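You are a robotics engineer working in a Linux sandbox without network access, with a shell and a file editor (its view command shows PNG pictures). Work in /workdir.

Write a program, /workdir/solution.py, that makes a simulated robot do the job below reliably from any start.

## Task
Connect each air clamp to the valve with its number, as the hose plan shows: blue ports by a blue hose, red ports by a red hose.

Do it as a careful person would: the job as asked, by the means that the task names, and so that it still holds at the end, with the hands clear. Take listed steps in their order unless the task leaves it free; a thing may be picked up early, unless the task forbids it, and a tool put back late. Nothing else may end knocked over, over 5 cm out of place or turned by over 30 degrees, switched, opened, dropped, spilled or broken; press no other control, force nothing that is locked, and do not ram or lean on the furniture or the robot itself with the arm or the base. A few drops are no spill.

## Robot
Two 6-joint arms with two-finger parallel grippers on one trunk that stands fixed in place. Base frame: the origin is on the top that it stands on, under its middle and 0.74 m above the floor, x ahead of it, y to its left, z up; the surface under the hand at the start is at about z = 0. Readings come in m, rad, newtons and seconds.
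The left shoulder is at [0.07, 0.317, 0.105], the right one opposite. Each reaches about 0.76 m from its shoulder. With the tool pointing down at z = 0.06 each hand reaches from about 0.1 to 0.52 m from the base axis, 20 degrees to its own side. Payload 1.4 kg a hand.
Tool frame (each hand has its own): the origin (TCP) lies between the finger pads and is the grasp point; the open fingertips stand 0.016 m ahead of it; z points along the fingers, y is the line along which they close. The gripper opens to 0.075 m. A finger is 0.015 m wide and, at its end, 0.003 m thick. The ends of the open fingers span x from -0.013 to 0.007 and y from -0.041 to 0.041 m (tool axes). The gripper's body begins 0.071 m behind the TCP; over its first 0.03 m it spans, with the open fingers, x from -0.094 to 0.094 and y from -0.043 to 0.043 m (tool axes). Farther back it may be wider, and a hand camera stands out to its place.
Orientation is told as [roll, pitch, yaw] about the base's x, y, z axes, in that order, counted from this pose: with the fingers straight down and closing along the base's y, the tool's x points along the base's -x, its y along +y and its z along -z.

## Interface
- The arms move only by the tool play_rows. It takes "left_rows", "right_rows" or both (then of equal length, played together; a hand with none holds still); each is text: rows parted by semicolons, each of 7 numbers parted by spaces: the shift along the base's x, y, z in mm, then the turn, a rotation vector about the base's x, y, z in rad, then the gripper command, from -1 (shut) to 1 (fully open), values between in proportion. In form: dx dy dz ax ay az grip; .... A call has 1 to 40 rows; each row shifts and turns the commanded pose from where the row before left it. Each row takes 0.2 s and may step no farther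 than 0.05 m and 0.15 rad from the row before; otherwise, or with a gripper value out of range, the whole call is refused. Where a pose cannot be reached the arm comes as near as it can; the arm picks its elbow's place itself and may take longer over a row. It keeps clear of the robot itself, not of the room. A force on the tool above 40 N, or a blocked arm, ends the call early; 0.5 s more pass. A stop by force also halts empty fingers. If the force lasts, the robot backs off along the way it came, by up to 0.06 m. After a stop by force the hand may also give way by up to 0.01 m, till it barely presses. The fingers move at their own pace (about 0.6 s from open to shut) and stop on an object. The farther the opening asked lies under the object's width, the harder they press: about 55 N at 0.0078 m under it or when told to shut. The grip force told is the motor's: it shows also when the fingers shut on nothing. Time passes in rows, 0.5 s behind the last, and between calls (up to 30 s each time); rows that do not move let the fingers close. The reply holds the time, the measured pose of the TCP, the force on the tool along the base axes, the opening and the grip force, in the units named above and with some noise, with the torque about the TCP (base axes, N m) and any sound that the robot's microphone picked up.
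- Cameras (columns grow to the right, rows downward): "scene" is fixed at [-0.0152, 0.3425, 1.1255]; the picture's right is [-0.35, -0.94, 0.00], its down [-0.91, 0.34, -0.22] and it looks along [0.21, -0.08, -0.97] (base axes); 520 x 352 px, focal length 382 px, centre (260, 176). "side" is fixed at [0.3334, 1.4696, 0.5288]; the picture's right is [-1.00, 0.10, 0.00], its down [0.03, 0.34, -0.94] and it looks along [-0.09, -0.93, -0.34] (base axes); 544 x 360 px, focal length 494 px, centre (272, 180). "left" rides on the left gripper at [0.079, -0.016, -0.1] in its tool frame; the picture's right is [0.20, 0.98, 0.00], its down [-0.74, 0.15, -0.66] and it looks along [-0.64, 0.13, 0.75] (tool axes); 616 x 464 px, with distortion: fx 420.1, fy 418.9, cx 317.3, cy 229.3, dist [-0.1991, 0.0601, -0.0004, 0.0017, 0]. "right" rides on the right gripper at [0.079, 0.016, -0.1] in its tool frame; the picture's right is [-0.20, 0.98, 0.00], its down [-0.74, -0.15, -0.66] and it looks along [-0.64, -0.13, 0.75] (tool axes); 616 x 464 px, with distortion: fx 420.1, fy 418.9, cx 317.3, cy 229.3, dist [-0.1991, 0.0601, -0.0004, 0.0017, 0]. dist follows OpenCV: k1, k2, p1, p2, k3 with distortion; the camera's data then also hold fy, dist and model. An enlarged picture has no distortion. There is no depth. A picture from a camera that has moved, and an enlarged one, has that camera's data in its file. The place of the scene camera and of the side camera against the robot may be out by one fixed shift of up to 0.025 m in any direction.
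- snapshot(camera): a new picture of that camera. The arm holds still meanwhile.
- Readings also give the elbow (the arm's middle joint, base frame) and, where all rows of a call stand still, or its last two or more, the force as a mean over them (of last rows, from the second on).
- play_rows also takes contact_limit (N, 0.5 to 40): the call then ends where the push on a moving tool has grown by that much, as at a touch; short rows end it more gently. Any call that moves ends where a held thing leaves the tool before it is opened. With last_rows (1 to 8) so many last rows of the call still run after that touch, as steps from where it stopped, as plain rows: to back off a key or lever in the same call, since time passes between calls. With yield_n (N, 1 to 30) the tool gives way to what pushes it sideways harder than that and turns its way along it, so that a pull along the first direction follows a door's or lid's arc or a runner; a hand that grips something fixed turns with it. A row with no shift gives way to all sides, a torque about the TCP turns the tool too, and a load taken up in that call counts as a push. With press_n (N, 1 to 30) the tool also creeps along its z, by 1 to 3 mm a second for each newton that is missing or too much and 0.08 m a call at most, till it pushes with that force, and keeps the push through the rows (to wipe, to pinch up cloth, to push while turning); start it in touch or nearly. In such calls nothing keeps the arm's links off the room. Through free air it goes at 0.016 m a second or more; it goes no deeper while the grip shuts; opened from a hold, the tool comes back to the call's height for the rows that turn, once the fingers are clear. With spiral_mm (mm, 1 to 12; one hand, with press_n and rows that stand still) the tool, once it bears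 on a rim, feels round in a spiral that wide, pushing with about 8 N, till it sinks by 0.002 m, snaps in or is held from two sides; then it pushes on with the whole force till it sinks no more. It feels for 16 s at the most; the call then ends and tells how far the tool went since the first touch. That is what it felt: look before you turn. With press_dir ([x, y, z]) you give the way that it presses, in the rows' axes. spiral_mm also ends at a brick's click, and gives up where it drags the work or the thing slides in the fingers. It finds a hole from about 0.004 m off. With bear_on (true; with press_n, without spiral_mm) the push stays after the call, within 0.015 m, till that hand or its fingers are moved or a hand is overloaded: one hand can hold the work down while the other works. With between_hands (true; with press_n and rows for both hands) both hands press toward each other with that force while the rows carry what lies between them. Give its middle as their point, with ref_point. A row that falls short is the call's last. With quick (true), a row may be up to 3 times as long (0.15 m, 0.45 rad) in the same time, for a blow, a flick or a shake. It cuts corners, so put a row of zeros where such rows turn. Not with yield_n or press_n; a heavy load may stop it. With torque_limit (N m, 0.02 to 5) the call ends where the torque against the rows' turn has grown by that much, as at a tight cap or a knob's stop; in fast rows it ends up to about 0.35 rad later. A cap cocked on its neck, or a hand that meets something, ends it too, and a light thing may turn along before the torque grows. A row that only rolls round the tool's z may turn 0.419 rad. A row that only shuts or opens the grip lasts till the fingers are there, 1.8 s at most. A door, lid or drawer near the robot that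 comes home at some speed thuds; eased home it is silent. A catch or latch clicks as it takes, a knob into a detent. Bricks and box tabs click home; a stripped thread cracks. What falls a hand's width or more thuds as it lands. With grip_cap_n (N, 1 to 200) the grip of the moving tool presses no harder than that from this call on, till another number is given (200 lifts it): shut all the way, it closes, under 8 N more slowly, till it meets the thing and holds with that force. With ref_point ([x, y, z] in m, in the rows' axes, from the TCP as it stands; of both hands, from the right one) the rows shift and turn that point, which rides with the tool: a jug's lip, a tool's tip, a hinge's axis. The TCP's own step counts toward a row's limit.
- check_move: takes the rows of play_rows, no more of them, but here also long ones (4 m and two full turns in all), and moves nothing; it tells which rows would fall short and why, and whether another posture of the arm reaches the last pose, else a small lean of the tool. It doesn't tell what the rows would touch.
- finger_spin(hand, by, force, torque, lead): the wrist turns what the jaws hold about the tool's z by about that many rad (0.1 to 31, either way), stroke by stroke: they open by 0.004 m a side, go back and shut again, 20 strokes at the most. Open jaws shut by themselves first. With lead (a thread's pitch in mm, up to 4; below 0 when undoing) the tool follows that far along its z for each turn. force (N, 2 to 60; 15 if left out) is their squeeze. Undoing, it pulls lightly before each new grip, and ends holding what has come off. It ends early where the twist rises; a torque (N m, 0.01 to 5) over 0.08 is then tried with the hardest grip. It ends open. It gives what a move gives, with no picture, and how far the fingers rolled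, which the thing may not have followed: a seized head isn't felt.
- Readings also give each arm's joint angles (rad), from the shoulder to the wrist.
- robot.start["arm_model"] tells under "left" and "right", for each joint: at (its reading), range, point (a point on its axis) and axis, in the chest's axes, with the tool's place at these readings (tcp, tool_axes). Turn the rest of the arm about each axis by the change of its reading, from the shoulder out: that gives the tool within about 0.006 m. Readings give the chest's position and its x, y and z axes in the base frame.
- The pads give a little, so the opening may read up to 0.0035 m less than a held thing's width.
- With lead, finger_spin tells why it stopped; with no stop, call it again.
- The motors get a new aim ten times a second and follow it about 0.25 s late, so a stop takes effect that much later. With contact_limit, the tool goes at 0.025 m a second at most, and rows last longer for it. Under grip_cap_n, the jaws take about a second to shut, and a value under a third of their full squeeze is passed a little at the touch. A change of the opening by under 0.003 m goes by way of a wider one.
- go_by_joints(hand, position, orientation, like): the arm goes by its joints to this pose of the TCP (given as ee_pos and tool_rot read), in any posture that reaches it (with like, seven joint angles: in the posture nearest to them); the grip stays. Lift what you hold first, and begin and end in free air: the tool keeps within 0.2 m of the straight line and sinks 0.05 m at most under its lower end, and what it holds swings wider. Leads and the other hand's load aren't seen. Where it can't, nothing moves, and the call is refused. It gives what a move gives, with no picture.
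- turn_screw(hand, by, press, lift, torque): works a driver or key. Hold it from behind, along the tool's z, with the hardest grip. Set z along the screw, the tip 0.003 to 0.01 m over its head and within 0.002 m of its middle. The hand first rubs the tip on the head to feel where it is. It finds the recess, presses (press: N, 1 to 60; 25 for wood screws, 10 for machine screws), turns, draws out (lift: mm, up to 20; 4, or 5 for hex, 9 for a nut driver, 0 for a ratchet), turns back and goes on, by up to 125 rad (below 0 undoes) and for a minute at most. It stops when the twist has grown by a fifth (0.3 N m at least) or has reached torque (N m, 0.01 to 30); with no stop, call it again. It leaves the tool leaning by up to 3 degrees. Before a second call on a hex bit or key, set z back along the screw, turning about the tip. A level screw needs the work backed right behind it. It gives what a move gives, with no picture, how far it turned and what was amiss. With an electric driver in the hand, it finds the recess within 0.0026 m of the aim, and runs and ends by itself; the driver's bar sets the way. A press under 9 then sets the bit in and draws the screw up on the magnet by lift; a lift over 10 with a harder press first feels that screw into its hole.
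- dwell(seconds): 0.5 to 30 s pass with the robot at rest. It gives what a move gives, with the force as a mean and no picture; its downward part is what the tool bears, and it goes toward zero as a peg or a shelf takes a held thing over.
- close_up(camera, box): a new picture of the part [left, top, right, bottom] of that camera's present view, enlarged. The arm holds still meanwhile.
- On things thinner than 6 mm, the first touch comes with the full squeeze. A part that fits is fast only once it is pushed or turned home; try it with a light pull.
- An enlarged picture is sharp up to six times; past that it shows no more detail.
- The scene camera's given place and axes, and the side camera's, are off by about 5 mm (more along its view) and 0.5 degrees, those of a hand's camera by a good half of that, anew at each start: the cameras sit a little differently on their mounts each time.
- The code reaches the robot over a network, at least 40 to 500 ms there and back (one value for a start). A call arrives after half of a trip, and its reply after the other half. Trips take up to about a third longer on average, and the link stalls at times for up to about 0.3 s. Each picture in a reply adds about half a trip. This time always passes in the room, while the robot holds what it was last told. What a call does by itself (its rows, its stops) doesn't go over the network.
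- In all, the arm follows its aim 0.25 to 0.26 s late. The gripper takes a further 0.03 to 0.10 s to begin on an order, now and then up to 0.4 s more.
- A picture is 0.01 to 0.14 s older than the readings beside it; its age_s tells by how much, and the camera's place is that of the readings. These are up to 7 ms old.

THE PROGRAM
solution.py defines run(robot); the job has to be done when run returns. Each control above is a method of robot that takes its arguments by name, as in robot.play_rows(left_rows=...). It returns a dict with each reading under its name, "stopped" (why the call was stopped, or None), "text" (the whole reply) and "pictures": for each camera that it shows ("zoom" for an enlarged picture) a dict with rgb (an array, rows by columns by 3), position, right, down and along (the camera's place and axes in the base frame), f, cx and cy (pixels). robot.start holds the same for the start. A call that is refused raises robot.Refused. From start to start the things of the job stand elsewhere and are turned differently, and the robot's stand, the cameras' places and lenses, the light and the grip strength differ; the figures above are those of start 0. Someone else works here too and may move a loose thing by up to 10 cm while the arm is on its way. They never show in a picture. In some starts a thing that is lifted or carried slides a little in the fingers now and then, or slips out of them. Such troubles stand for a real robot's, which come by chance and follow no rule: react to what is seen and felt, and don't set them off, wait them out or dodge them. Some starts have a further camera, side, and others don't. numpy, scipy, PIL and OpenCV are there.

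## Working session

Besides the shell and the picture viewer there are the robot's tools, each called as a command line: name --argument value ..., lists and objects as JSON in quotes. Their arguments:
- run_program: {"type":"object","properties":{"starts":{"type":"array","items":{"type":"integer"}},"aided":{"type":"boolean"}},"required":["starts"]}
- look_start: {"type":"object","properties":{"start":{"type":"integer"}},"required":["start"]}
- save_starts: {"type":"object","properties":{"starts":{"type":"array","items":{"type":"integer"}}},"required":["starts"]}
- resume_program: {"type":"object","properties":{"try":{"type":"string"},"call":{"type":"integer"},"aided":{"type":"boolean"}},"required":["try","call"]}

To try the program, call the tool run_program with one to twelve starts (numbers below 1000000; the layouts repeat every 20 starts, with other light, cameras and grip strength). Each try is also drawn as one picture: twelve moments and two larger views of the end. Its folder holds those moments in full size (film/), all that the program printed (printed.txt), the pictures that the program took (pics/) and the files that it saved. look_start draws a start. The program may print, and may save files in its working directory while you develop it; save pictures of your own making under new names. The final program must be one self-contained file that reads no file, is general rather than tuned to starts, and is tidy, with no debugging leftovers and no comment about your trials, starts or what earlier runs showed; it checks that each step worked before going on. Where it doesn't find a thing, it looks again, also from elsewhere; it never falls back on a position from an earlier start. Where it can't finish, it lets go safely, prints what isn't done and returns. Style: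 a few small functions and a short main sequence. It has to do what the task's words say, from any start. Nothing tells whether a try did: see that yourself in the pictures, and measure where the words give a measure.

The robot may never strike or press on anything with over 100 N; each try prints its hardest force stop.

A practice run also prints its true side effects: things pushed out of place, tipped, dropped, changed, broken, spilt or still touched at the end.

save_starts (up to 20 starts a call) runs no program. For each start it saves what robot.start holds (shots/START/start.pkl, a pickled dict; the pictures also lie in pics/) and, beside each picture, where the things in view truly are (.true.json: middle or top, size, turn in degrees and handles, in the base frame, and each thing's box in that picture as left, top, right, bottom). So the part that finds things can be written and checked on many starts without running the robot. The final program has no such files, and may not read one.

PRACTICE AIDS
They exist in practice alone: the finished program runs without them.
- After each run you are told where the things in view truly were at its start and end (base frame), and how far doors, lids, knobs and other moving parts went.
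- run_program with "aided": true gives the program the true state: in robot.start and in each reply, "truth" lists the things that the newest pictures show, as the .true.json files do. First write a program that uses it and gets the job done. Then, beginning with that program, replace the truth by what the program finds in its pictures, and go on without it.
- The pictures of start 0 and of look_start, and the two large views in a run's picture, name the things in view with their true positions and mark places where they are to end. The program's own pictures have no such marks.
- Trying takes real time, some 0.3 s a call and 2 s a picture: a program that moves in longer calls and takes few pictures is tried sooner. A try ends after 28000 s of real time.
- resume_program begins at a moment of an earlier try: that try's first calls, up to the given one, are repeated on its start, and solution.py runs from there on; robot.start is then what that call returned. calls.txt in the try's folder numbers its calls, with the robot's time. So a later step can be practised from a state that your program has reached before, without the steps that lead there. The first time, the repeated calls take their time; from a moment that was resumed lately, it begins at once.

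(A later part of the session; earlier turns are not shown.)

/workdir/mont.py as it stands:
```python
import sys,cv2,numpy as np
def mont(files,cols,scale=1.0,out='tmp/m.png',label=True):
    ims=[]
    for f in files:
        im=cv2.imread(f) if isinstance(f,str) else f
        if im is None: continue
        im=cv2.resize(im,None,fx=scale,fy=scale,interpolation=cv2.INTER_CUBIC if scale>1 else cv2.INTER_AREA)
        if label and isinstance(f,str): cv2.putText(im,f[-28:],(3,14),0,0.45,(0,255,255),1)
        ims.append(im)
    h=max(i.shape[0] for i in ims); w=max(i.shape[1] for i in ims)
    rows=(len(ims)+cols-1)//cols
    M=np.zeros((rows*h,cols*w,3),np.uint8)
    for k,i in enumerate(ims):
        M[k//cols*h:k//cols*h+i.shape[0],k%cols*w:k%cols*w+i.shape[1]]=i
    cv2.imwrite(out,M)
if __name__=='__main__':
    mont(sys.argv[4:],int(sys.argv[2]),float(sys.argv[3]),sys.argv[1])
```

```bash
cd /workdir && awk '$1>=127 && $1<=152' runs/032_start11/log.txt | cut -c1-210; echo; awk '$1>=745 && $1<=772' runs/032_start15/log.txt | cut -c1-210
```

```text
 127  180.6 standing ('clamp', 1, 'blue') [-0.71 -0.96  1.02] 0.58 [  6.  122.5  55.6] tilt 1
 127  180.6 ===== ('valve', 1, 'blue')
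 128  182.8    . 1 p [-30.5  84.3 100.1] h235 b-49 F [-0.4, -0.2, -0.6] M [-0.01, 0.02, -0.02] w75.1 g0   
 129  187.7    . 21 p [-145.3  201.6  216.9] h360 b28 F [0.8, -0.1, 0.4] M [0.03, 0.02, -0.03] w75.1 g0   
 130  187.7 survey b(-14,228,8)175 b(-187,242,8)-62 b(-152,261,8)-59
 131  195.8    . 29 p [ -9.1 226.4  54.7] h176 b18 F [-0.1, -0.4, -0.2] M [-0.02, 0.0, 0.03] w39.7 g0   
 132  195.8 lying [-17.  225.8   6.1] [-1.    0.08  0.03] 0.90 TRUE [0.336, 0.474, 0.007] yaw -95.0 tilt 90 | true-mine [ 0.61 -6.75  0.38] mine 85/91
 133  198.1    . 3 p [-11.3 224.7  30.6] h175 b18 F [0.7, 1.1, 0.9] M [0.01, 0.01, 0.0] w20.9 g0   
 134  199.7    . 1 p [-11.4 224.8  17.3] h175 b18 F [-1.2, -0.9, 0.3] M [0.01, -0.01, -0.03] w20.9 g0 {'contact_limit': 6} stopped in row 1 (left hand): the force on the tool changed by as much as was asked; th
 134  199.7 touch [-0.49 -0.49  1.31] 17.25 skew 0 lean 17 tilt 0
 135  200.8    . 1 p [-11.4 224.7  17.2] h175 b17 F [2.7, 0.1, 1.4] M [0.01, -0.02, 0.01] w14.1 g55   
 136  202.0    . 3 p [ -9.4 226.4  54.6] h175 b17 F [0.3, 1.0, -0.8] M [0.03, 0.02, 0.02] w14.1 g55   
 137  202.0 held [ 3.  -0.3 11.5] phi 74 was 72 support 0.81 TRUE [0.338, 0.475, 0.044] yaw -93.0 tilt 90 | true-mine [ 1.23 -6.5  -0.97] mine 86/91
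 138  205.0    . 6 p [-32.  276.5  39.6] h160 b33 F [-2.8, -1.3, 0.5] M [0.02, -0.07, -0.02] w14.1 g56   
 139  207.0    . 1 p [-33.6 276.7  18.9] h160 b33 F [-1.2, -0.2, 0.6] M [0.01, -0.01, -0.01] w14.1 g55 {'contact_limit': 6} stopped in row 1 (left hand): the force on the tool changed by as much as was asked; t
 139  207.0 set down [-31.2 276.8  17.5] h160 [-2.48 -0.1   1.33]
 140  208.3    . 1 p [-32.1 277.7  19.2] h160 b33 F [-2.5, -0.4, 0.7] M [0.0, -0.01, 0.01] w18.0 g0   
 141  209.5    . 1 p [-33.4 277.1  18.4] h160 b33 F [-0.3, -1.2, -0.8] M [-0.02, 0.0, -0.03] w18.0 g0 {'contact_limit': 6} stopped in row 1 (left hand): the force on the tool changed by as much as was asked; th
 141  209.5 reseat [-2.24  0.28  0.85]
 142  210.6    . 1 p [-33.3 277.   18.7] h160 b33 F [2.0, 0.4, 0.7] M [0.03, -0.02, 0.01] w14.2 g55   
 143  211.8    . 3 p [-32.5 278.2  41.8] h160 b33 F [-0.2, -1.2, -1.0] M [0.02, -0.04, -0.01] w14.2 g55   left hand out of reach, approached as far as the arm can: ro
 144  211.8 held [ 1.3 -0.4 12.8] phi 59 was 58 support 0.85 TRUE [0.314, 0.53, 0.03] yaw -107.0 tilt 89 | true-mine [ 1.53 -7.15 -2.3 ] mine 71/92
 145  217.1    . 18 p [ 79.4  70.1 122.9] h219 b-52 F [0.9, -1.1, 0.6] M [0.01, 0.05, -0.06] w11.7 g55   
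 146  218.7    . 5 p [105.2  92.3  96.6] h221 b-53 F [-0.1, -0.4, 1.3] M [-0.02, 0.04, 0.01] w11.7 g56   
 147  218.7 held [ 3.6 -0.5 14.3] phi 93 was 58 support 0.67 TRUE [0.469, 0.347, 0.081] yaw -18.0 tilt 37 | true-mine [ 0.41 -2.61  0.46] mine -227/40
 147  218.7 ring ('valve', 1, 'blue') h-140 b-52 [-1.62  1.35 -0.59] 0.89
 148  220.7    . 3 p [119.  106.4  81. ] h220 b-52 F [-1.0, 0.5, 0.2] M [-0.01, 0.05, 0.02] w11.7 g54   
 148  220.7 before [-3.92 -0.26  3.13]
 149  222.0    . 3 p [118.6 103.9  79.6] h220 b-53 F [-0.1, 0.5, 2.9] M [-0.03, 0.01, -0.02] w11.7 g55   
 149  222.0 near [-1.96 -1.92  1.77]
 150  224.0    . 7 p [117.7 102.8  78.3] h220 b-53 F [0.2, 0.0, 7.4] M [0.04, 0.0, 0.06] w11.7 g55   
 150  224.0 caught [-0.61 -2.2   0.48]
 151  225.3    . 3 p [117.  104.1  76.8] h220 b-53 F [-3.5, -0.9, 14.8] M [-0.04, 0.09, -0.04] w11.7 g55   
 152  225.3 press 9 [-0.87 -0.75 -1.  ] [123.9 105.3  63.6] tilt 36
 152  225.3 MISSED

 745  996.1    . 2 p [  -6.1 -294.8   36.2] h130 b-7 F [-1.0, 2.4, -0.1] M [-0.04, -0.05, -0.03] w21.6 g0   
 746  997.1    . 1 p [  -5.1 -295.4   37. ] h130 b-8 F [1.5, -1.3, 0.9] M [0.01, 0.02, -0.03] w21.6 g0   
 747  998.1    . 1 p [  -5.9 -293.7   36.3] h131 b-7 F [-1.9, 1.8, 0.7] M [0.0, -0.03, -0.03] w21.6 g0   
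 748  999.1    . 1 p [  -6.8 -292.9   36.4] h131 b-7 F [0.1, -1.1, -0.4] M [0.0, 0.01, -0.01] w21.6 g0   
 749 1001.1    . 1 p [  -6.3 -294.5   21.3] h131 b-7 F [1.0, -1.4, 3.3] M [-0.02, 0.09, -0.01] w21.6 g0 {'contact_limit': 6} stopped in row 1 (left hand): the force on the tool changed by as much as was asked; 
 749 1001.1 touch [ 0.02 -1.07 -1.28] 21.26 skew 0 lean -7 tilt 0
 750 1002.3    . 1 p [  -6.2 -294.5   21.4] h131 b-7 F [0.1, 0.2, 0.1] M [0.01, -0.01, -0.01] w13.9 g60   
 751 1003.6    . 3 p [  -7.4 -293.3   57.3] h131 b-7 F [-0.4, -1.0, -1.2] M [-0.02, -0.02, 0.01] w13.9 g60   
 752 1003.6 held [ 6.02 -0.34  8.49] phi 109 was 98 support 0.71 TRUE [0.159, 0.059, 0.007] yaw 26.0 tilt 90 | true-mine [-178.9   97.5  -39.4] mine 40/101
 753 1008.7    . 12 p [ -43.3 -249.3   42.9] h60 b26 F [-0.4, 1.0, 0.5] M [0.0, -0.03, 0.04] w13.9 g60   
 754 1010.6    . 1 p [ -42.6 -246.    30.9] h60 b27 F [-0.9, 2.1, 1.3] M [-0.04, -0.01, -0.01] w13.9 g60 {'contact_limit': 6} stopped in row 1 (left hand): the force on the tool changed by as much as was asked;
 755 1012.1    . 1 p [ -42.5 -245.8   30.5] h59 b27 F [-2.2, 3.2, 1.6] M [-0.06, 0.0, 0.02] w13.9 g60 {'contact_limit': 9} stopped in row 1 (left hand): the force on the tool changed by as much as was asked; th
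 756 1013.8    . 1 p [ -42.7 -245.    29.9] h60 b28 F [-1.1, 2.9, -0.1] M [-0.02, -0.02, -0.01] w13.9 g60 {'contact_limit': 12} stopped in row 1 (left hand): the force on the tool changed by as much as was aske
 756 1013.8 set down [ -44.  -246.9   17.6] h60 [ 1.3  1.9 12.3]
 757 1014.9    . 1 p [ -44.  -246.7   26.6] h60 b27 F [1.1, -2.5, 0.2] M [0.02, -0.04, -0.01] w17.9 g0   
 758 1016.5    . 1 p [ -43.4 -246.8   23.2] h59 b27 F [-1.6, 2.1, 0.0] M [0.02, 0.02, -0.02] w17.9 g0 {'contact_limit': 6} stopped in row 1 (left hand): the force on the tool changed by as much as was asked; th
 759 1018.0    . 1 p [ -43.2 -246.4   23.5] h60 b27 F [0.5, 0.1, 1.4] M [0.01, 0.02, 0.01] w17.9 g0 {'contact_limit': 9} stopped in row 1 (left hand): the force on the tool changed by as much as was asked; the 
 760 1019.6    . 1 p [ -43.2 -245.8   22.9] h60 b27 F [-2.0, 1.0, 3.2] M [-0.05, -0.04, 0.01] w17.6 g0 {'contact_limit': 12} stopped in row 1 (left hand): the force on the tool changed by as much as was asked; 
 760 1019.6 reseat [0.81 1.15 5.31]
 761 1020.7    . 1 p [ -42.7 -246.1   23.3] h60 b27 F [2.1, -2.3, 3.1] M [-0.01, -0.01, 0.05] w11.7 g60   
 762 1022.1    . 3 p [ -42.5 -248.8   59.5] h60 b26 F [0.0, 0.2, -0.8] M [-0.01, -0.05, 0.01] w11.7 g60   
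 763 1022.1 held [ 4.5 -0.  13.5] phi 35 was 64 support 0.04 TRUE [0.159, 0.059, 0.007] yaw 26.0 tilt 90 | true-mine [-159.8   47.5  -36.2] mine -31/61
 764 1027.5    . 17 p [  -4.8 -124.5  122.8] h110 b-55 F [0.7, 0.1, 1.2] M [0.05, 0.0, -0.02] w11.4 g60   
 765 1029.3    . 5 p [   9.2 -155.7   96.8] h110 b-55 F [-1.0, 1.3, 0.0] M [0.0, 0.01, 0.0] w11.6 g60   
 766 1029.3 held [ 8.5 -0.9 15.3] phi 26 was 64 support 0.14 TRUE [0.159, 0.059, 0.007] yaw 26.0 tilt 90 | true-mine [-207.   -20.9  -65.4] mine -162/29
 766 1029.3 ring ('clamp', 4, 'red') h110 b-55 [-0.79  0.29  0.77] 0.74
 767 1031.4    . 1 p [   8.4 -156.3   91.3] h110 b-55 F [-1.6, 0.9, 3.4] M [0.11, 0.06, 0.0] w11.6 g60   
 768 1032.3    . 1 p [   8.5 -157.6   91. ] h110 b-56 F [-1.0, 2.0, 7.1] M [0.23, 0.14, 0.0] w12.0 g60   
 769 1033.3    . 1 p [   8.7 -157.4   90.3] h110 b-56 F [-0.9, 1.2, 7.5] M [0.19, 0.15, 0.01] w12.0 g60   
 770 1034.3    . 1 p [   9.8 -157.2   90.6] h110 b-55 F [-0.8, -1.3, 3.4] M [-0.06, 0.0, 0.02] w12.0 g60   
 770 1034.3 before [-2.99  1.42  6.71]
 771 1036.0    . 4 p [   9.2 -159.1   88.1] h109 b-56 F [-0.4, 0.3, 10.0] M [0.17, 0.11, 0.02] w12.0 g60   
 771 1036.0 near [-4.58  0.18  4.27]
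 772 1037.8    . 5 p [   9.2 -160.2   85.7] h110 b-55 F [-0.6, -0.2, 11.6] M [0.11, 0.06, 0.02] w12.0 g60   
 772 1037.8 caught [-5.64 -0.22  1.85]
```

```bash
cd /workdir && awk '$1>=268 && $1<=296' runs/032_start2/log.txt | cut -c1-210
```

```text
 268  391.6    . 31 p [-160.8  209.2   54.8] h158 b-7 F [0.4, -0.1, 0.9] M [-0.02, 0.06, -0.01] w40.1 g0   
 269  391.6 lying [-166.8  205.3    8.5] [-0.93  0.36  0.05] 0.85 TRUE [0.185, 0.453, 0.007] yaw -111.0 tilt 90 | true-mine [13.   4.3 -1.3] mine 69/93
 270  393.7    . 3 p [-164.5  205.8   31.6] h158 b-8 F [0.0, 0.6, 1.1] M [0.02, 0.03, -0.02] w20.9 g0   
 271  394.5    . 1 p [-164.8  203.7   31.4] h159 b-8 F [1.0, -0.3, 0.2] M [-0.01, 0.01, 0.03] w20.9 g0   
 272  395.4    . 1 p [-165.   204.    31.7] h159 b-8 F [-0.1, -0.2, -1.1] M [0.01, -0.01, 0.0] w20.9 g0   
 273  397.0    . 1 p [-162.   203.1   20.3] h159 b-8 F [-0.2, 0.2, 2.8] M [-0.15, -0.17, -0.01] w20.9 g0 {'contact_limit': 6} stopped in row 1 (left hand): the force on the tool changed by as much as was asked;
 273  397.0 touch [ 3.04 -1.49  2.76] 20.29 skew 0 lean -7 tilt 0
 274  398.1    . 1 p [-163.3  202.3   20.6] h159 b-8 F [-1.1, -0.6, 2.7] M [-0.07, -0.24, -0.12] w13.8 g53   
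 275  399.4    . 3 p [-164.2  203.9   58. ] h159 b-7 F [0.3, 0.2, -1.4] M [0.0, -0.04, 0.0] w13.8 g53   
 276  399.4 held [ 9.21 -0.4   7.96] phi 102 was 98 support 0.80 TRUE [0.182, 0.454, 0.045] yaw -113.0 tilt 91 | true-mine [15.2  4.1 -3.9] mine 69/95
 277  403.1    . 8 p [-109.7  279.4   40. ] h160 b32 F [-0.8, 0.8, 1.3] M [-0.04, 0.05, -0.02] w13.8 g53   
 278  405.0    . 1 p [-112.2  278.2   22.8] h160 b34 F [-0.8, -0.5, 1.5] M [0.05, -0.04, 0.0] w13.8 g53 {'contact_limit': 6} stopped in row 1 (left hand): the force on the tool changed by as much as was asked; 
 279  406.4    . 1 p [-112.8  278.5   22.8] h159 b35 F [0.4, -0.1, 1.3] M [-0.02, -0.01, 0.01] w13.8 g53 {'contact_limit': 9} stopped in row 1 (left hand): the force on the tool changed by as much as was asked;
 280  408.0    . 1 p [-114.8  278.9   22.8] h159 b35 F [-1.0, -0.3, 1.9] M [0.0, -0.05, -0.01] w13.8 g53 {'contact_limit': 12} stopped in row 1 (left hand): the force on the tool changed by as much as was asked
 280  408.0 set down [-111.2  276.8   17.5] h160 [-3.68  2.16  5.25]
 281  409.3    . 1 p [-114.1  278.7   21.6] h159 b35 F [-0.7, 0.0, 0.6] M [-0.05, 0.05, -0.05] w18.2 g0   
 282  410.4    . 1 p [-114.4  278.8   23. ] h159 b35 F [1.6, 0.7, 0.5] M [-0.01, 0.01, -0.01] w18.2 g0 {'contact_limit': 6} stopped in row 1 (left hand): the force on the tool changed by as much as was asked; t
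 283  411.8    . 1 p [-114.5  278.5   22.1] h159 b35 F [-1.5, -1.1, 1.2] M [-0.01, -0.01, -0.04] w18.2 g0 {'contact_limit': 9} stopped in row 1 (left hand): the force on the tool changed by as much as was asked
 284  413.3    . 1 p [-114.2  278.4   21.3] h159 b35 F [-0.1, -0.1, 0.8] M [-0.02, 0.02, -0.03] w18.2 g0 {'contact_limit': 12} stopped in row 1 (left hand): the force on the tool changed by as much as was asked
 284  413.3 reseat [-3.06  1.58  3.71]
 285  414.3    . 1 p [-113.5  278.4   20.5] h159 b34 F [-0.2, 0.8, -0.1] M [-0.02, -0.03, -0.05] w12.1 g53   
 286  415.6    . 3 p [-113.5  277.5   56.4] h160 b34 F [0.4, 0.3, -0.9] M [0.03, -0.02, -0.02] w12.2 g53   
 287  415.6 held [ 7.3  0.1 16.5] phi 73 was 58 support 0.05 TRUE [0.222, 0.535, 0.051] yaw 160.0 tilt 118 | true-mine [10.9  8.7  3. ] mine 70/107
 288  420.7    . 18 p [105.4  24.2 128.6] h190 b-52 F [1.6, 0.0, 1.8] M [0.0, 0.06, 0.02] w12.2 g53   
 289  422.3    . 5 p [136.5  33.7  93.3] h190 b-52 F [-1.6, 1.1, 0.4] M [-0.04, 0.02, 0.05] w12.2 g53   
 290  423.1    . 1 p [140.3  29.4  99. ] h190 b-53 F [-2.1, 0.8, -1.4] M [0.0, -0.06, 0.01] w12.2 g53   
 291  424.0    . 1 p [137.9  31.3  96.9] h190 b-53 F [1.5, -1.4, 0.2] M [0.0, 0.0, 0.03] w12.2 g53   
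 292  424.8    . 1 p [137.9  31.   98. ] h190 b-52 F [1.0, 0.9, -1.1] M [0.04, -0.06, 0.02] w12.2 g53   
 293  424.8 held [ 5.1  0.1 15.2] phi 24 was 58 support 0.05 TRUE [0.494, 0.281, 0.07] yaw 10.0 tilt 33 | true-mine [-0.65  6.33 -8.38] mine -80/28
 293  424.8 ring ('valve', 2, 'red') h-170 b-53 [-1.04  0.99  1.55] 0.73
 294  426.5    . 1 p [135.2  32.2  92.2] h190 b-52 F [1.5, 0.2, 0.6] M [0.05, -0.01, 0.05] w12.2 g53   
 295  427.4    . 1 p [136.3  31.3  91.6] h190 b-53 F [-2.0, 0.9, 1.4] M [0.03, 0.08, 0.0] w12.2 g54   
 295  427.4 before [-0.7  -0.47  5.94]
 296  428.6    . 3 p [139.9  31.   90.3] h190 b-54 F [-2.8, -0.5, 7.4] M [-0.06, 0.27, 0.0] w12.2 g53   
 296  428.6 near [-4.24 -1.41  4.6 ]
```

```bash
cd /workdir/runs/032_start11/dbg && ls | awk -F_ '$1>=127 && $1<=200' | tr '\n' ' '; python3 /workdir/mont.py /workdir/tmp/m.png 3 0.8 0130_survey.jpg 0137_fit.jpg 0144_fit.jpg 0147_ring.jpg 015[5-9]_s*W.jpg
```

```text
0130_survey.jpg 0132_fit.jpg 0132_lying.pkl 0137_fit.jpg 0137_held.pkl 0144_fit.jpg 0144_held.pkl 0147_fit.jpg 0147_held.pkl 0147_ring.jpg 0154_fit.jpg 0154_held.pkl 0155_sideW.jpg 0156_sceneW.jpg 0164_survey.jpg 0166_survey.jpg 0168_fit.jpg 0168_lying.pkl 0176_sideW.jpg 0177_sceneW.jpg 0182_survey.jpg 0184_survey.jpg 0186_fit.jpg 0186_lying.pkl 0194_sideW.jpg 0195_sceneW.jpg 0200_survey.jpg 
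```

View /workdir/tmp/m.png

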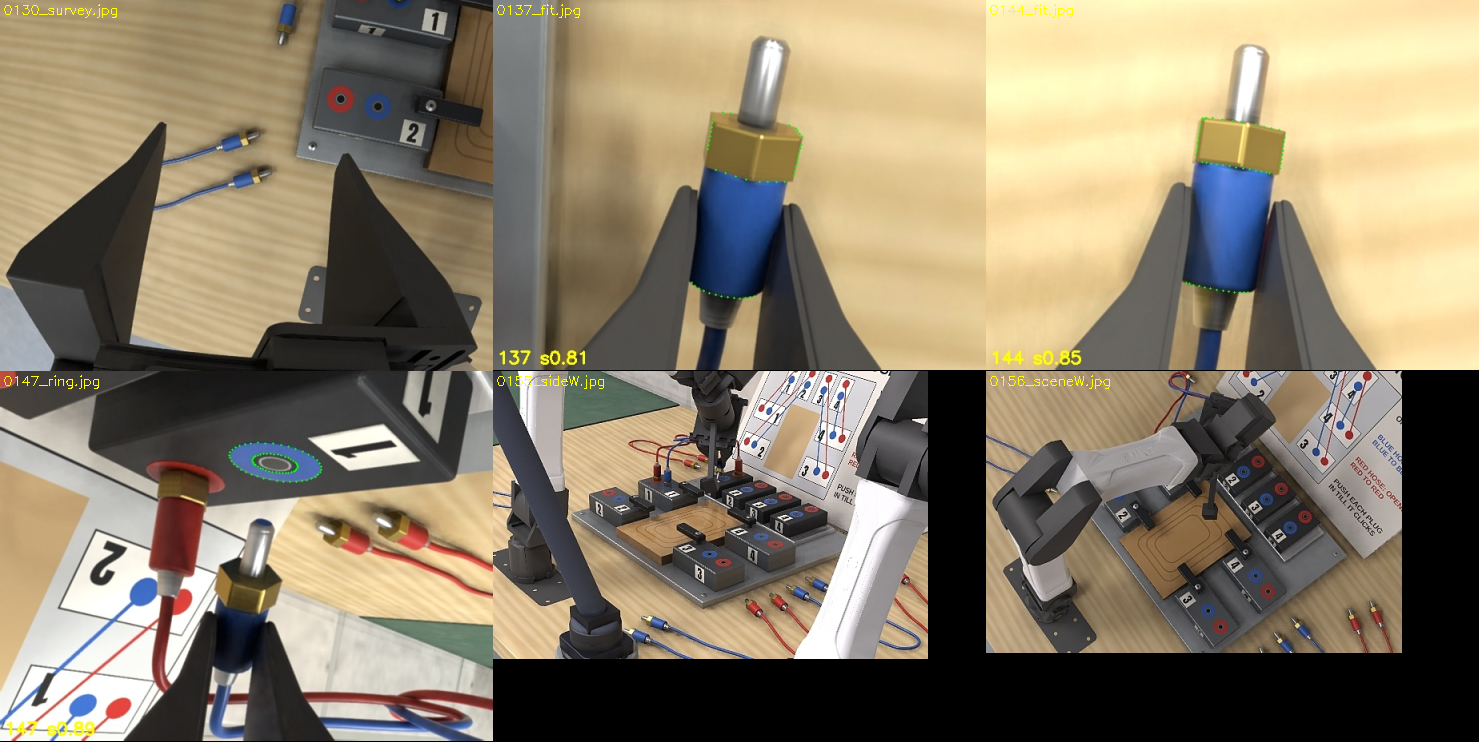

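```bash
cd /workdir && awk '$1>=107 && $1<=128' runs/032_start8/log.txt | cut -c1-230; echo; awk '$1>=174 && $1<=196' runs/032_start2/log.txt | cut -c1-230; python3 -c "
import pickle,numpy as np
for s in (0,2,5): print(np.array(pickle.load(open('shots/%d/start.pkl'%s,'rb'))['arm_model']['left']['range']).ravel())"
```

```text
 107  158.6 standing ('clamp', 1, 'blue') [-0.73 -0.5   0.08] 0.66 [  9.5 123.9  48.5] tilt 2
 107  158.6 ===== ('valve', 1, 'blue')
 108  160.6    . 1 p [-32.3  79.1  97.4] h234 b-55 F [0.4, 0.9, -0.6] M [0.0, -0.01, -0.01] w74.7 g0   
 109  165.7    . 22 p [-138.4  199.9  221.4] h360 b28 F [0.7, -0.4, -1.0] M [0.02, -0.01, 0.0] w74.7 g0   
 110  165.7 survey b(-11,205,8)180 b(-129,249,8)-121 b(-164,271,8)-121
 111  173.5    . 28 p [ -5.9 205.9  55.6] h180 b7 F [-0.8, -0.3, 0.9] M [-0.02, 0.02, 0.01] w39.8 g0   
 112  173.5 lying [-10.3 202.2   7.2] [-1.   -0.04  0.06] 0.88 TRUE [0.344, 0.45, 0.007] yaw -87.0 tilt 90 | true-mine [ 5.78 -5.84 -7.08] mine -267/93
 113  175.7    . 3 p [-10.9 198.   47. ] h183 b-3 F [4.4, 5.4, 36.1] M [-0.48, 0.14, -0.06] w22.1 g1   
 114  176.7    . 2 p [ -9.  198.1  53.4] h183 b-4 F [1.5, 3.2, 16.5] M [-0.21, 0.08, 0.01] w22.0 g0  stopped in row 2 (left hand): the force on the tool passed its limit at 49 N (the readings 
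 115  178.0    . 3 p [ -9.1 198.   53.4] h183 b-3 F [1.7, 2.7, 16.4] M [-0.2, 0.07, 0.02] w22.0 g0  stopped in row 3 (left hand): the force on the tool passed its limit at 47 N (the readings 
 116  179.4    . 3 p [ -9.1 198.2  53.4] h183 b-3 F [1.6, 1.8, 15.1] M [-0.19, 0.09, 0.0] w22.0 g0  stopped in row 3 (left hand): the force on the tool passed its limit at 47 N (the readings 
 117  180.4    . 2 p [ -9.  198.5  54.6] h183 b-4 F [0.4, 1.8, 6.2] M [-0.08, 0.03, -0.02] w21.9 g0 {'contact_limit': 6} stopped in row 1 (left hand): the force on the tool changed by as much as was asked; the c 
 118  181.6    . 2 p [ -9.2 198.5  54.7] h183 b-4 F [-1.2, -1.3, 0.5] M [0.02, -0.02, -0.02] w21.9 g0 {'contact_limit': 9} stopped in row 1 (left hand): the force on the tool changed by as much as was asked; the c 
 119  182.7    . 2 p [ -9.4 198.3  54.8] h183 b-4 F [-1.9, -1.0, -0.3] M [0.01, 0.0, 0.0] w21.9 g0 {'contact_limit': 12} stopped in row 1 (left hand): the force on the tool changed by as much as was asked; the c 
 119  182.7 touch [-1.6 -5.9 37.3] 54.84 skew 1 lean -2 tilt -10
 120  183.9    . 3 p [ -9.8 205.1  53.4] h184 b-4 F [-1.3, 0.0, 0.5] M [-0.06, -0.03, 0.04] w21.9 g0   
 121  187.0    . 12 p [ -8.7 236.2  16.4] h182 b-3 F [0.2, 0.4, 2.8] M [0.01, 0.04, -0.04] w21.6 g0   
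 121  187.0 FAILED ('valve', 1, 'blue') a finger could not get down beside the plug
 124  188.1    . 1 p [ -8.7 233.2  17.1] h182 b-3 F [0.5, -2.0, 3.4] M [0.02, 0.01, -0.01] w29.3 g0   
 125  189.1    . 2 p [ -8.8 236.2  53.5] h182 b-2 F [0.4, -0.2, -0.5] M [0.0, -0.04, -0.01] w29.4 g0   
 125  189.1 ===== ('valve', 1, 'blue')
 126  190.3    . 1 p [ -9.  237.4  54.1] h182 b-3 F [-0.2, 0.3, -0.8] M [0.0, 0.02, 0.02] w74.8 g0   
 127  194.6    . 18 p [-18.1 252.5 224.9] h90 b30 F [2.1, 0.6, 0.9] M [-0.01, 0.0, 0.03] w74.8 g0   
 128  194.6 survey b(-10,204,8)179 b(-129,247,8)-123 b(-163,269,8)-121 r(213,279,8)-96 r(174,283,8)-98

 174  252.1    . 1 p [-91.5  12.2 300.1] h300 b25 F [-0.3, 0.5, -0.5] M [0.01, 0.0, 0.04] w74.8 g0   
 175  255.8    . 15 p [128.2 340.8 217.2] h330 b38 F [-0.5, -0.2, 1.1] M [-0.02, 0.08, 0.0] w74.8 g0   
 176  255.8 survey r(146,289,8)-79 r(185,296,8)-76
 177  260.1    . 10 p [182.7 306.2  54.8] h299 b27 F [-3.0, -3.1, -1.3] M [0.04, -0.07, -0.03] w39.8 g0   
 178  260.1 lying [194.8 307.5  17.9] [ 0.2  -0.92 -0.34] 0.21 TRUE [0.538, 0.539, 0.007] yaw -169.0 tilt 90 | true-mine [-2.71 -4.08 -8.09] mine -168/70
 179  262.3    . 2 p [186.7 315.   48.1] h292 b25 F [-3.3, -3.6, -0.1] M [0.07, 0.04, 0.03] w26.1 g0   
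 180  263.1    . 1 p [185.  314.7  42.2] h292 b26 F [-2.3, -2.8, -0.8] M [0.01, 0.03, 0.04] w26.1 g0   
 181  264.0    . 1 p [185.9 312.8  43.8] h292 b26 F [2.3, 2.6, -0.5] M [-0.03, 0.02, 0.03] w26.1 g0   
 182  264.9    . 1 p [188.2 315.2  49.5] h292 b26 F [-0.7, -1.9, -0.1] M [0.0, -0.01, 0.0] w26.1 g0   
 183  266.4    . 1 p [186.7 312.7  38.1] h293 b27 F [0.4, 0.5, 0.7] M [-0.01, 0.02, 0.01] w26.0 g0 {'contact_limit': 6} stopped in row 1 (left hand): the force on the tool changed by as much as was asked; the c 
 184  268.2    . 1 p [187.7 313.9  37.6] h293 b27 F [-2.9, -3.0, -0.4] M [-0.03, 0.02, -0.01] w26.1 g0 {'contact_limit': 9} stopped in row 1 (left hand): the force on the tool changed by as much as was asked; the c 
 185  269.7    . 1 p [187.7 312.1  37.6] h293 b28 F [2.3, 2.7, 2.8] M [-0.01, 0.04, 0.0] w26.0 g0 {'contact_limit': 12} stopped in row 1 (left hand): the force on the tool changed by as much as was asked; the c 
 185  269.7 touch [ 1.23 -2.95  6.63] 37.64 skew 16 lean 26 tilt -20
 186  270.9    . 3 p [199.6 317.7  37.1] h293 b28 F [-3.5, -2.5, -0.2] M [0.0, -0.04, -0.04] w26.1 g0   
 187  273.1    . 4 p [207.  321.8  32.3] h297 b33 F [-8.0, -6.8, -3.8] M [-0.02, 0.04, 0.01] w24.4 g0  stopped in row 4 (left hand): the force on the tool passed its limit at 40 N (the readings 
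 187  273.1 FAILED ('clamp', 2, 'red') a finger could not get down beside the plug
 190  274.5    . 1 p [207.6 322.6  35.5] h297 b32 F [2.1, 2.3, -0.3] M [-0.02, 0.04, 0.01] w30.3 g0   
 191  275.8    . 1 p [197.1 311.5  39.1] h298 b36 F [-2.4, -1.9, -2.5] M [-0.08, 0.0, 0.0] w30.3 g0  stopped in row 1 (left hand): the force on the tool passed its limit at 40 N (the readings 
 191  275.8 ===== ('clamp', 2, 'red')
 192  276.9    . 1 p [195.  311.6  42.9] h298 b35 F [3.9, 2.4, -0.3] M [-0.03, -0.02, 0.0] w74.7 g0   
 193  279.6    . 10 p [130.9 340.2 214.9] h330 b38 F [2.0, 2.1, 1.0] M [-0.01, -0.01, -0.04] w74.7 g0   
 194  279.6 survey r(174,288,8)-88 r(147,291,8)-78
 195  284.8    . 15 p [171.6 288.   51.1] h272 b-23 F [-3.7, -1.5, -0.8] M [0.02, -0.03, 0.0] w40.0 g0   
 196  284.8 lying [172.8 286.6  10. ] [ 0.02 -1.    0.04] 0.80 TRUE [0.525, 0.528, 0.007] yaw 180.0 tilt 90 | true-mine [ 7.39  6.36 -2.76] mine -179/93
[-2.58309  3.01942 -1.53589  2.05949  0.       0.       0.03491  3.05433
 -1.53589  1.53589  0.03491  3.10669 -2.05949  2.05949]
[-2.58309  3.01942 -1.53589  2.05949  0.       0.       0.03491  3.05433
 -1.53589  1.53589  0.03491  3.10669 -2.05949  2.05949]
[-2.58309  3.01942 -1.53589  2.05949  0.       0.       0.03491  3.05433
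 -1.53589  1.53589  0.03491  3.10669 -2.05949  2.05949]
```

```bash
cd /workdir/runs/032_start2/dbg && ls | awk -F_ '$1>=170 && $1<=200' | tr '\n' ' '; python3 /workdir/mont.py /workdir/tmp/m.png 3 0.8 0176_survey.jpg 0178_fit.jpg 0188_*W.jpg 0189_*W.jpg 0194_survey.jpg 0196_fit.jpg
```

```text
0171_top.jpg 0172_sideW.jpg 0173_sceneW.jpg 0176_survey.jpg 0178_fit.jpg 0178_lying.pkl 0188_sideW.jpg 0189_sceneW.jpg 0194_survey.jpg 0196_fit.jpg 0196_lying.pkl 
```

View /workdir/tmp/m.png

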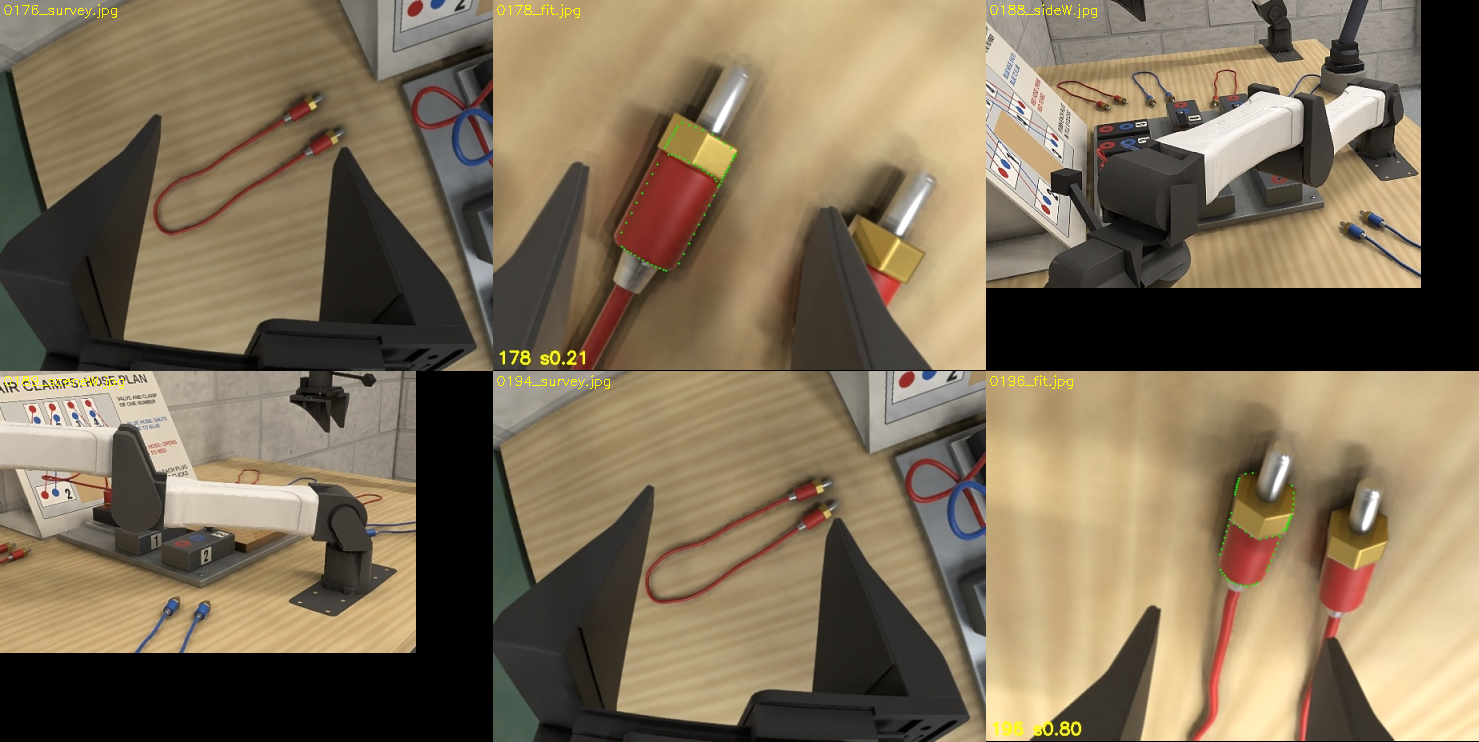

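```bash
cd /workdir && cat > aim.py <<'E'
import sys,glob,re,numpy as np
np.set_printoptions(suppress=True,precision=1,linewidth=200)
rows=[]
for pat in sys.argv[1:]:
  for run in sorted(glob.glob('runs/%s*'%pat)):
    cur=None
    for l in open(run+'/log.txt'):
        w=l.split()
        if len(w)<4: continue
        vec=lambda i=0: np.array(re.findall(r'\[([^\]]*)\]',l)[i].split(),float)
        if w[2]=='ring': key=''.join(re.findall(r"'(\w)\w+', (\d), '(\w)",l)[0]); h=float(w[6][1:])
        if w[2] in('before','near','caught'): cur=(cur or {}); cur[w[2]]=vec()
        if w[2]=='press' and w[3]=='9':
            rows.append((key,run[5:],w[0],cur['before'],cur['near'],cur['caught'],vec(),l.split('tilt')[-1].strip())); cur=None
for ok in (0,1):
    print('hit' if ok else 'miss')
    sel=[r for r in rows if (r[6][2]<-6)==ok and r[0]!='c2r' and (not r[7].isdigit() or int(r[7])<15)]
    if not ok or len(sel)<0:
        for r in sel: print(*r)
    if sel: print(len(sel),'mean',*[np.mean([r[i] for r in sel],0) for i in (3,4,5,6)],'sd',*[np.std([r[i] for r in sel],0) for i in (3,4,5,6)])
E
python3 aim.py 031 032
```

```text
miss
c1r 032_start11 38 [-0.3 -0.2  4.1] [ 1.1  0.5 -0.8] [ 0.9  0.5 -2.8] [ 1.   0.5 -6. ] 7
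v1b 032_start15 243 [-0.8  0.8  4.2] [-0.5 -0.3 -1. ] [-1.1  0.3 -2.2] [-0.6  0.9 -4.7] 4
v1b 032_start15 254 [-0.2 -0.4  4. ] [-0.6  0.3 -0.8] [-0.6  0.7 -2.4] [-0.2  0.8 -4.2] 4
v1b 032_start15 314 [-0.2  0.5  5.3] [-0.2 -1.6 -0.6] [-0.9 -2.  -2.2] [-1.3 -0.8 -4.2] 3
v1b 032_start15 417 [-0.2  0.   5.2] [-0.5 -1.2 -0.4] [-0.3 -1.4 -1.8] [-0.1 -0.5 -3.6] 4
v1b 032_start15 428 [-1.1 -0.2  4.5] [-0.1  0.4 -0.6] [-0.6  0.2 -2.3] [-0.7  0.8 -3.9] 3
v1b 032_start15 489 [-0.2  0.4  5.4] [-1.3  0.2 -1.5] [-0.9  0.4 -3.4] [-0.5 -0.  -5. ] 1
v1b 032_start15 500 [-0.9  0.4  4.2] [-0.4  0.3  0.6] [ 0.8  1.3 -2.1] [ 1.3  2.3 -4.4] 0
c1b 032_start2 118 [-0.8 -1.1  4.6] [ 1.1 -0.8 -1. ] [ 1.  -0.9 -2.7] [ 1.  -0.5 -6. ] 7
v1r 032_start5 70 [-0.6 -0.4  3.9] [-0.1 -0.8  1.7] [ 1.8 -0.2 -2.1] [ 1.   0.7 -4.6] 7
10 mean [-0.5 -0.   4.5] [-0.1 -0.3 -0.4] [ 0.  -0.1 -2.4] [ 0.1  0.4 -4.7] sd [0.3 0.5 0.5] [0.7 0.7 0.9] [1.  1.  0.4] [0.9 0.9 0.8]
hit
40 mean [-0.6 -0.1  5. ] [-0.2 -0.1 -1.2] [-0.   0.1 -4.8] [ 0.5  0.5 -9.6] sd [0.5 0.5 0.5] [0.7 0.6 0.7] [1.  0.8 1.2] [1.3 1.  1.3]
```

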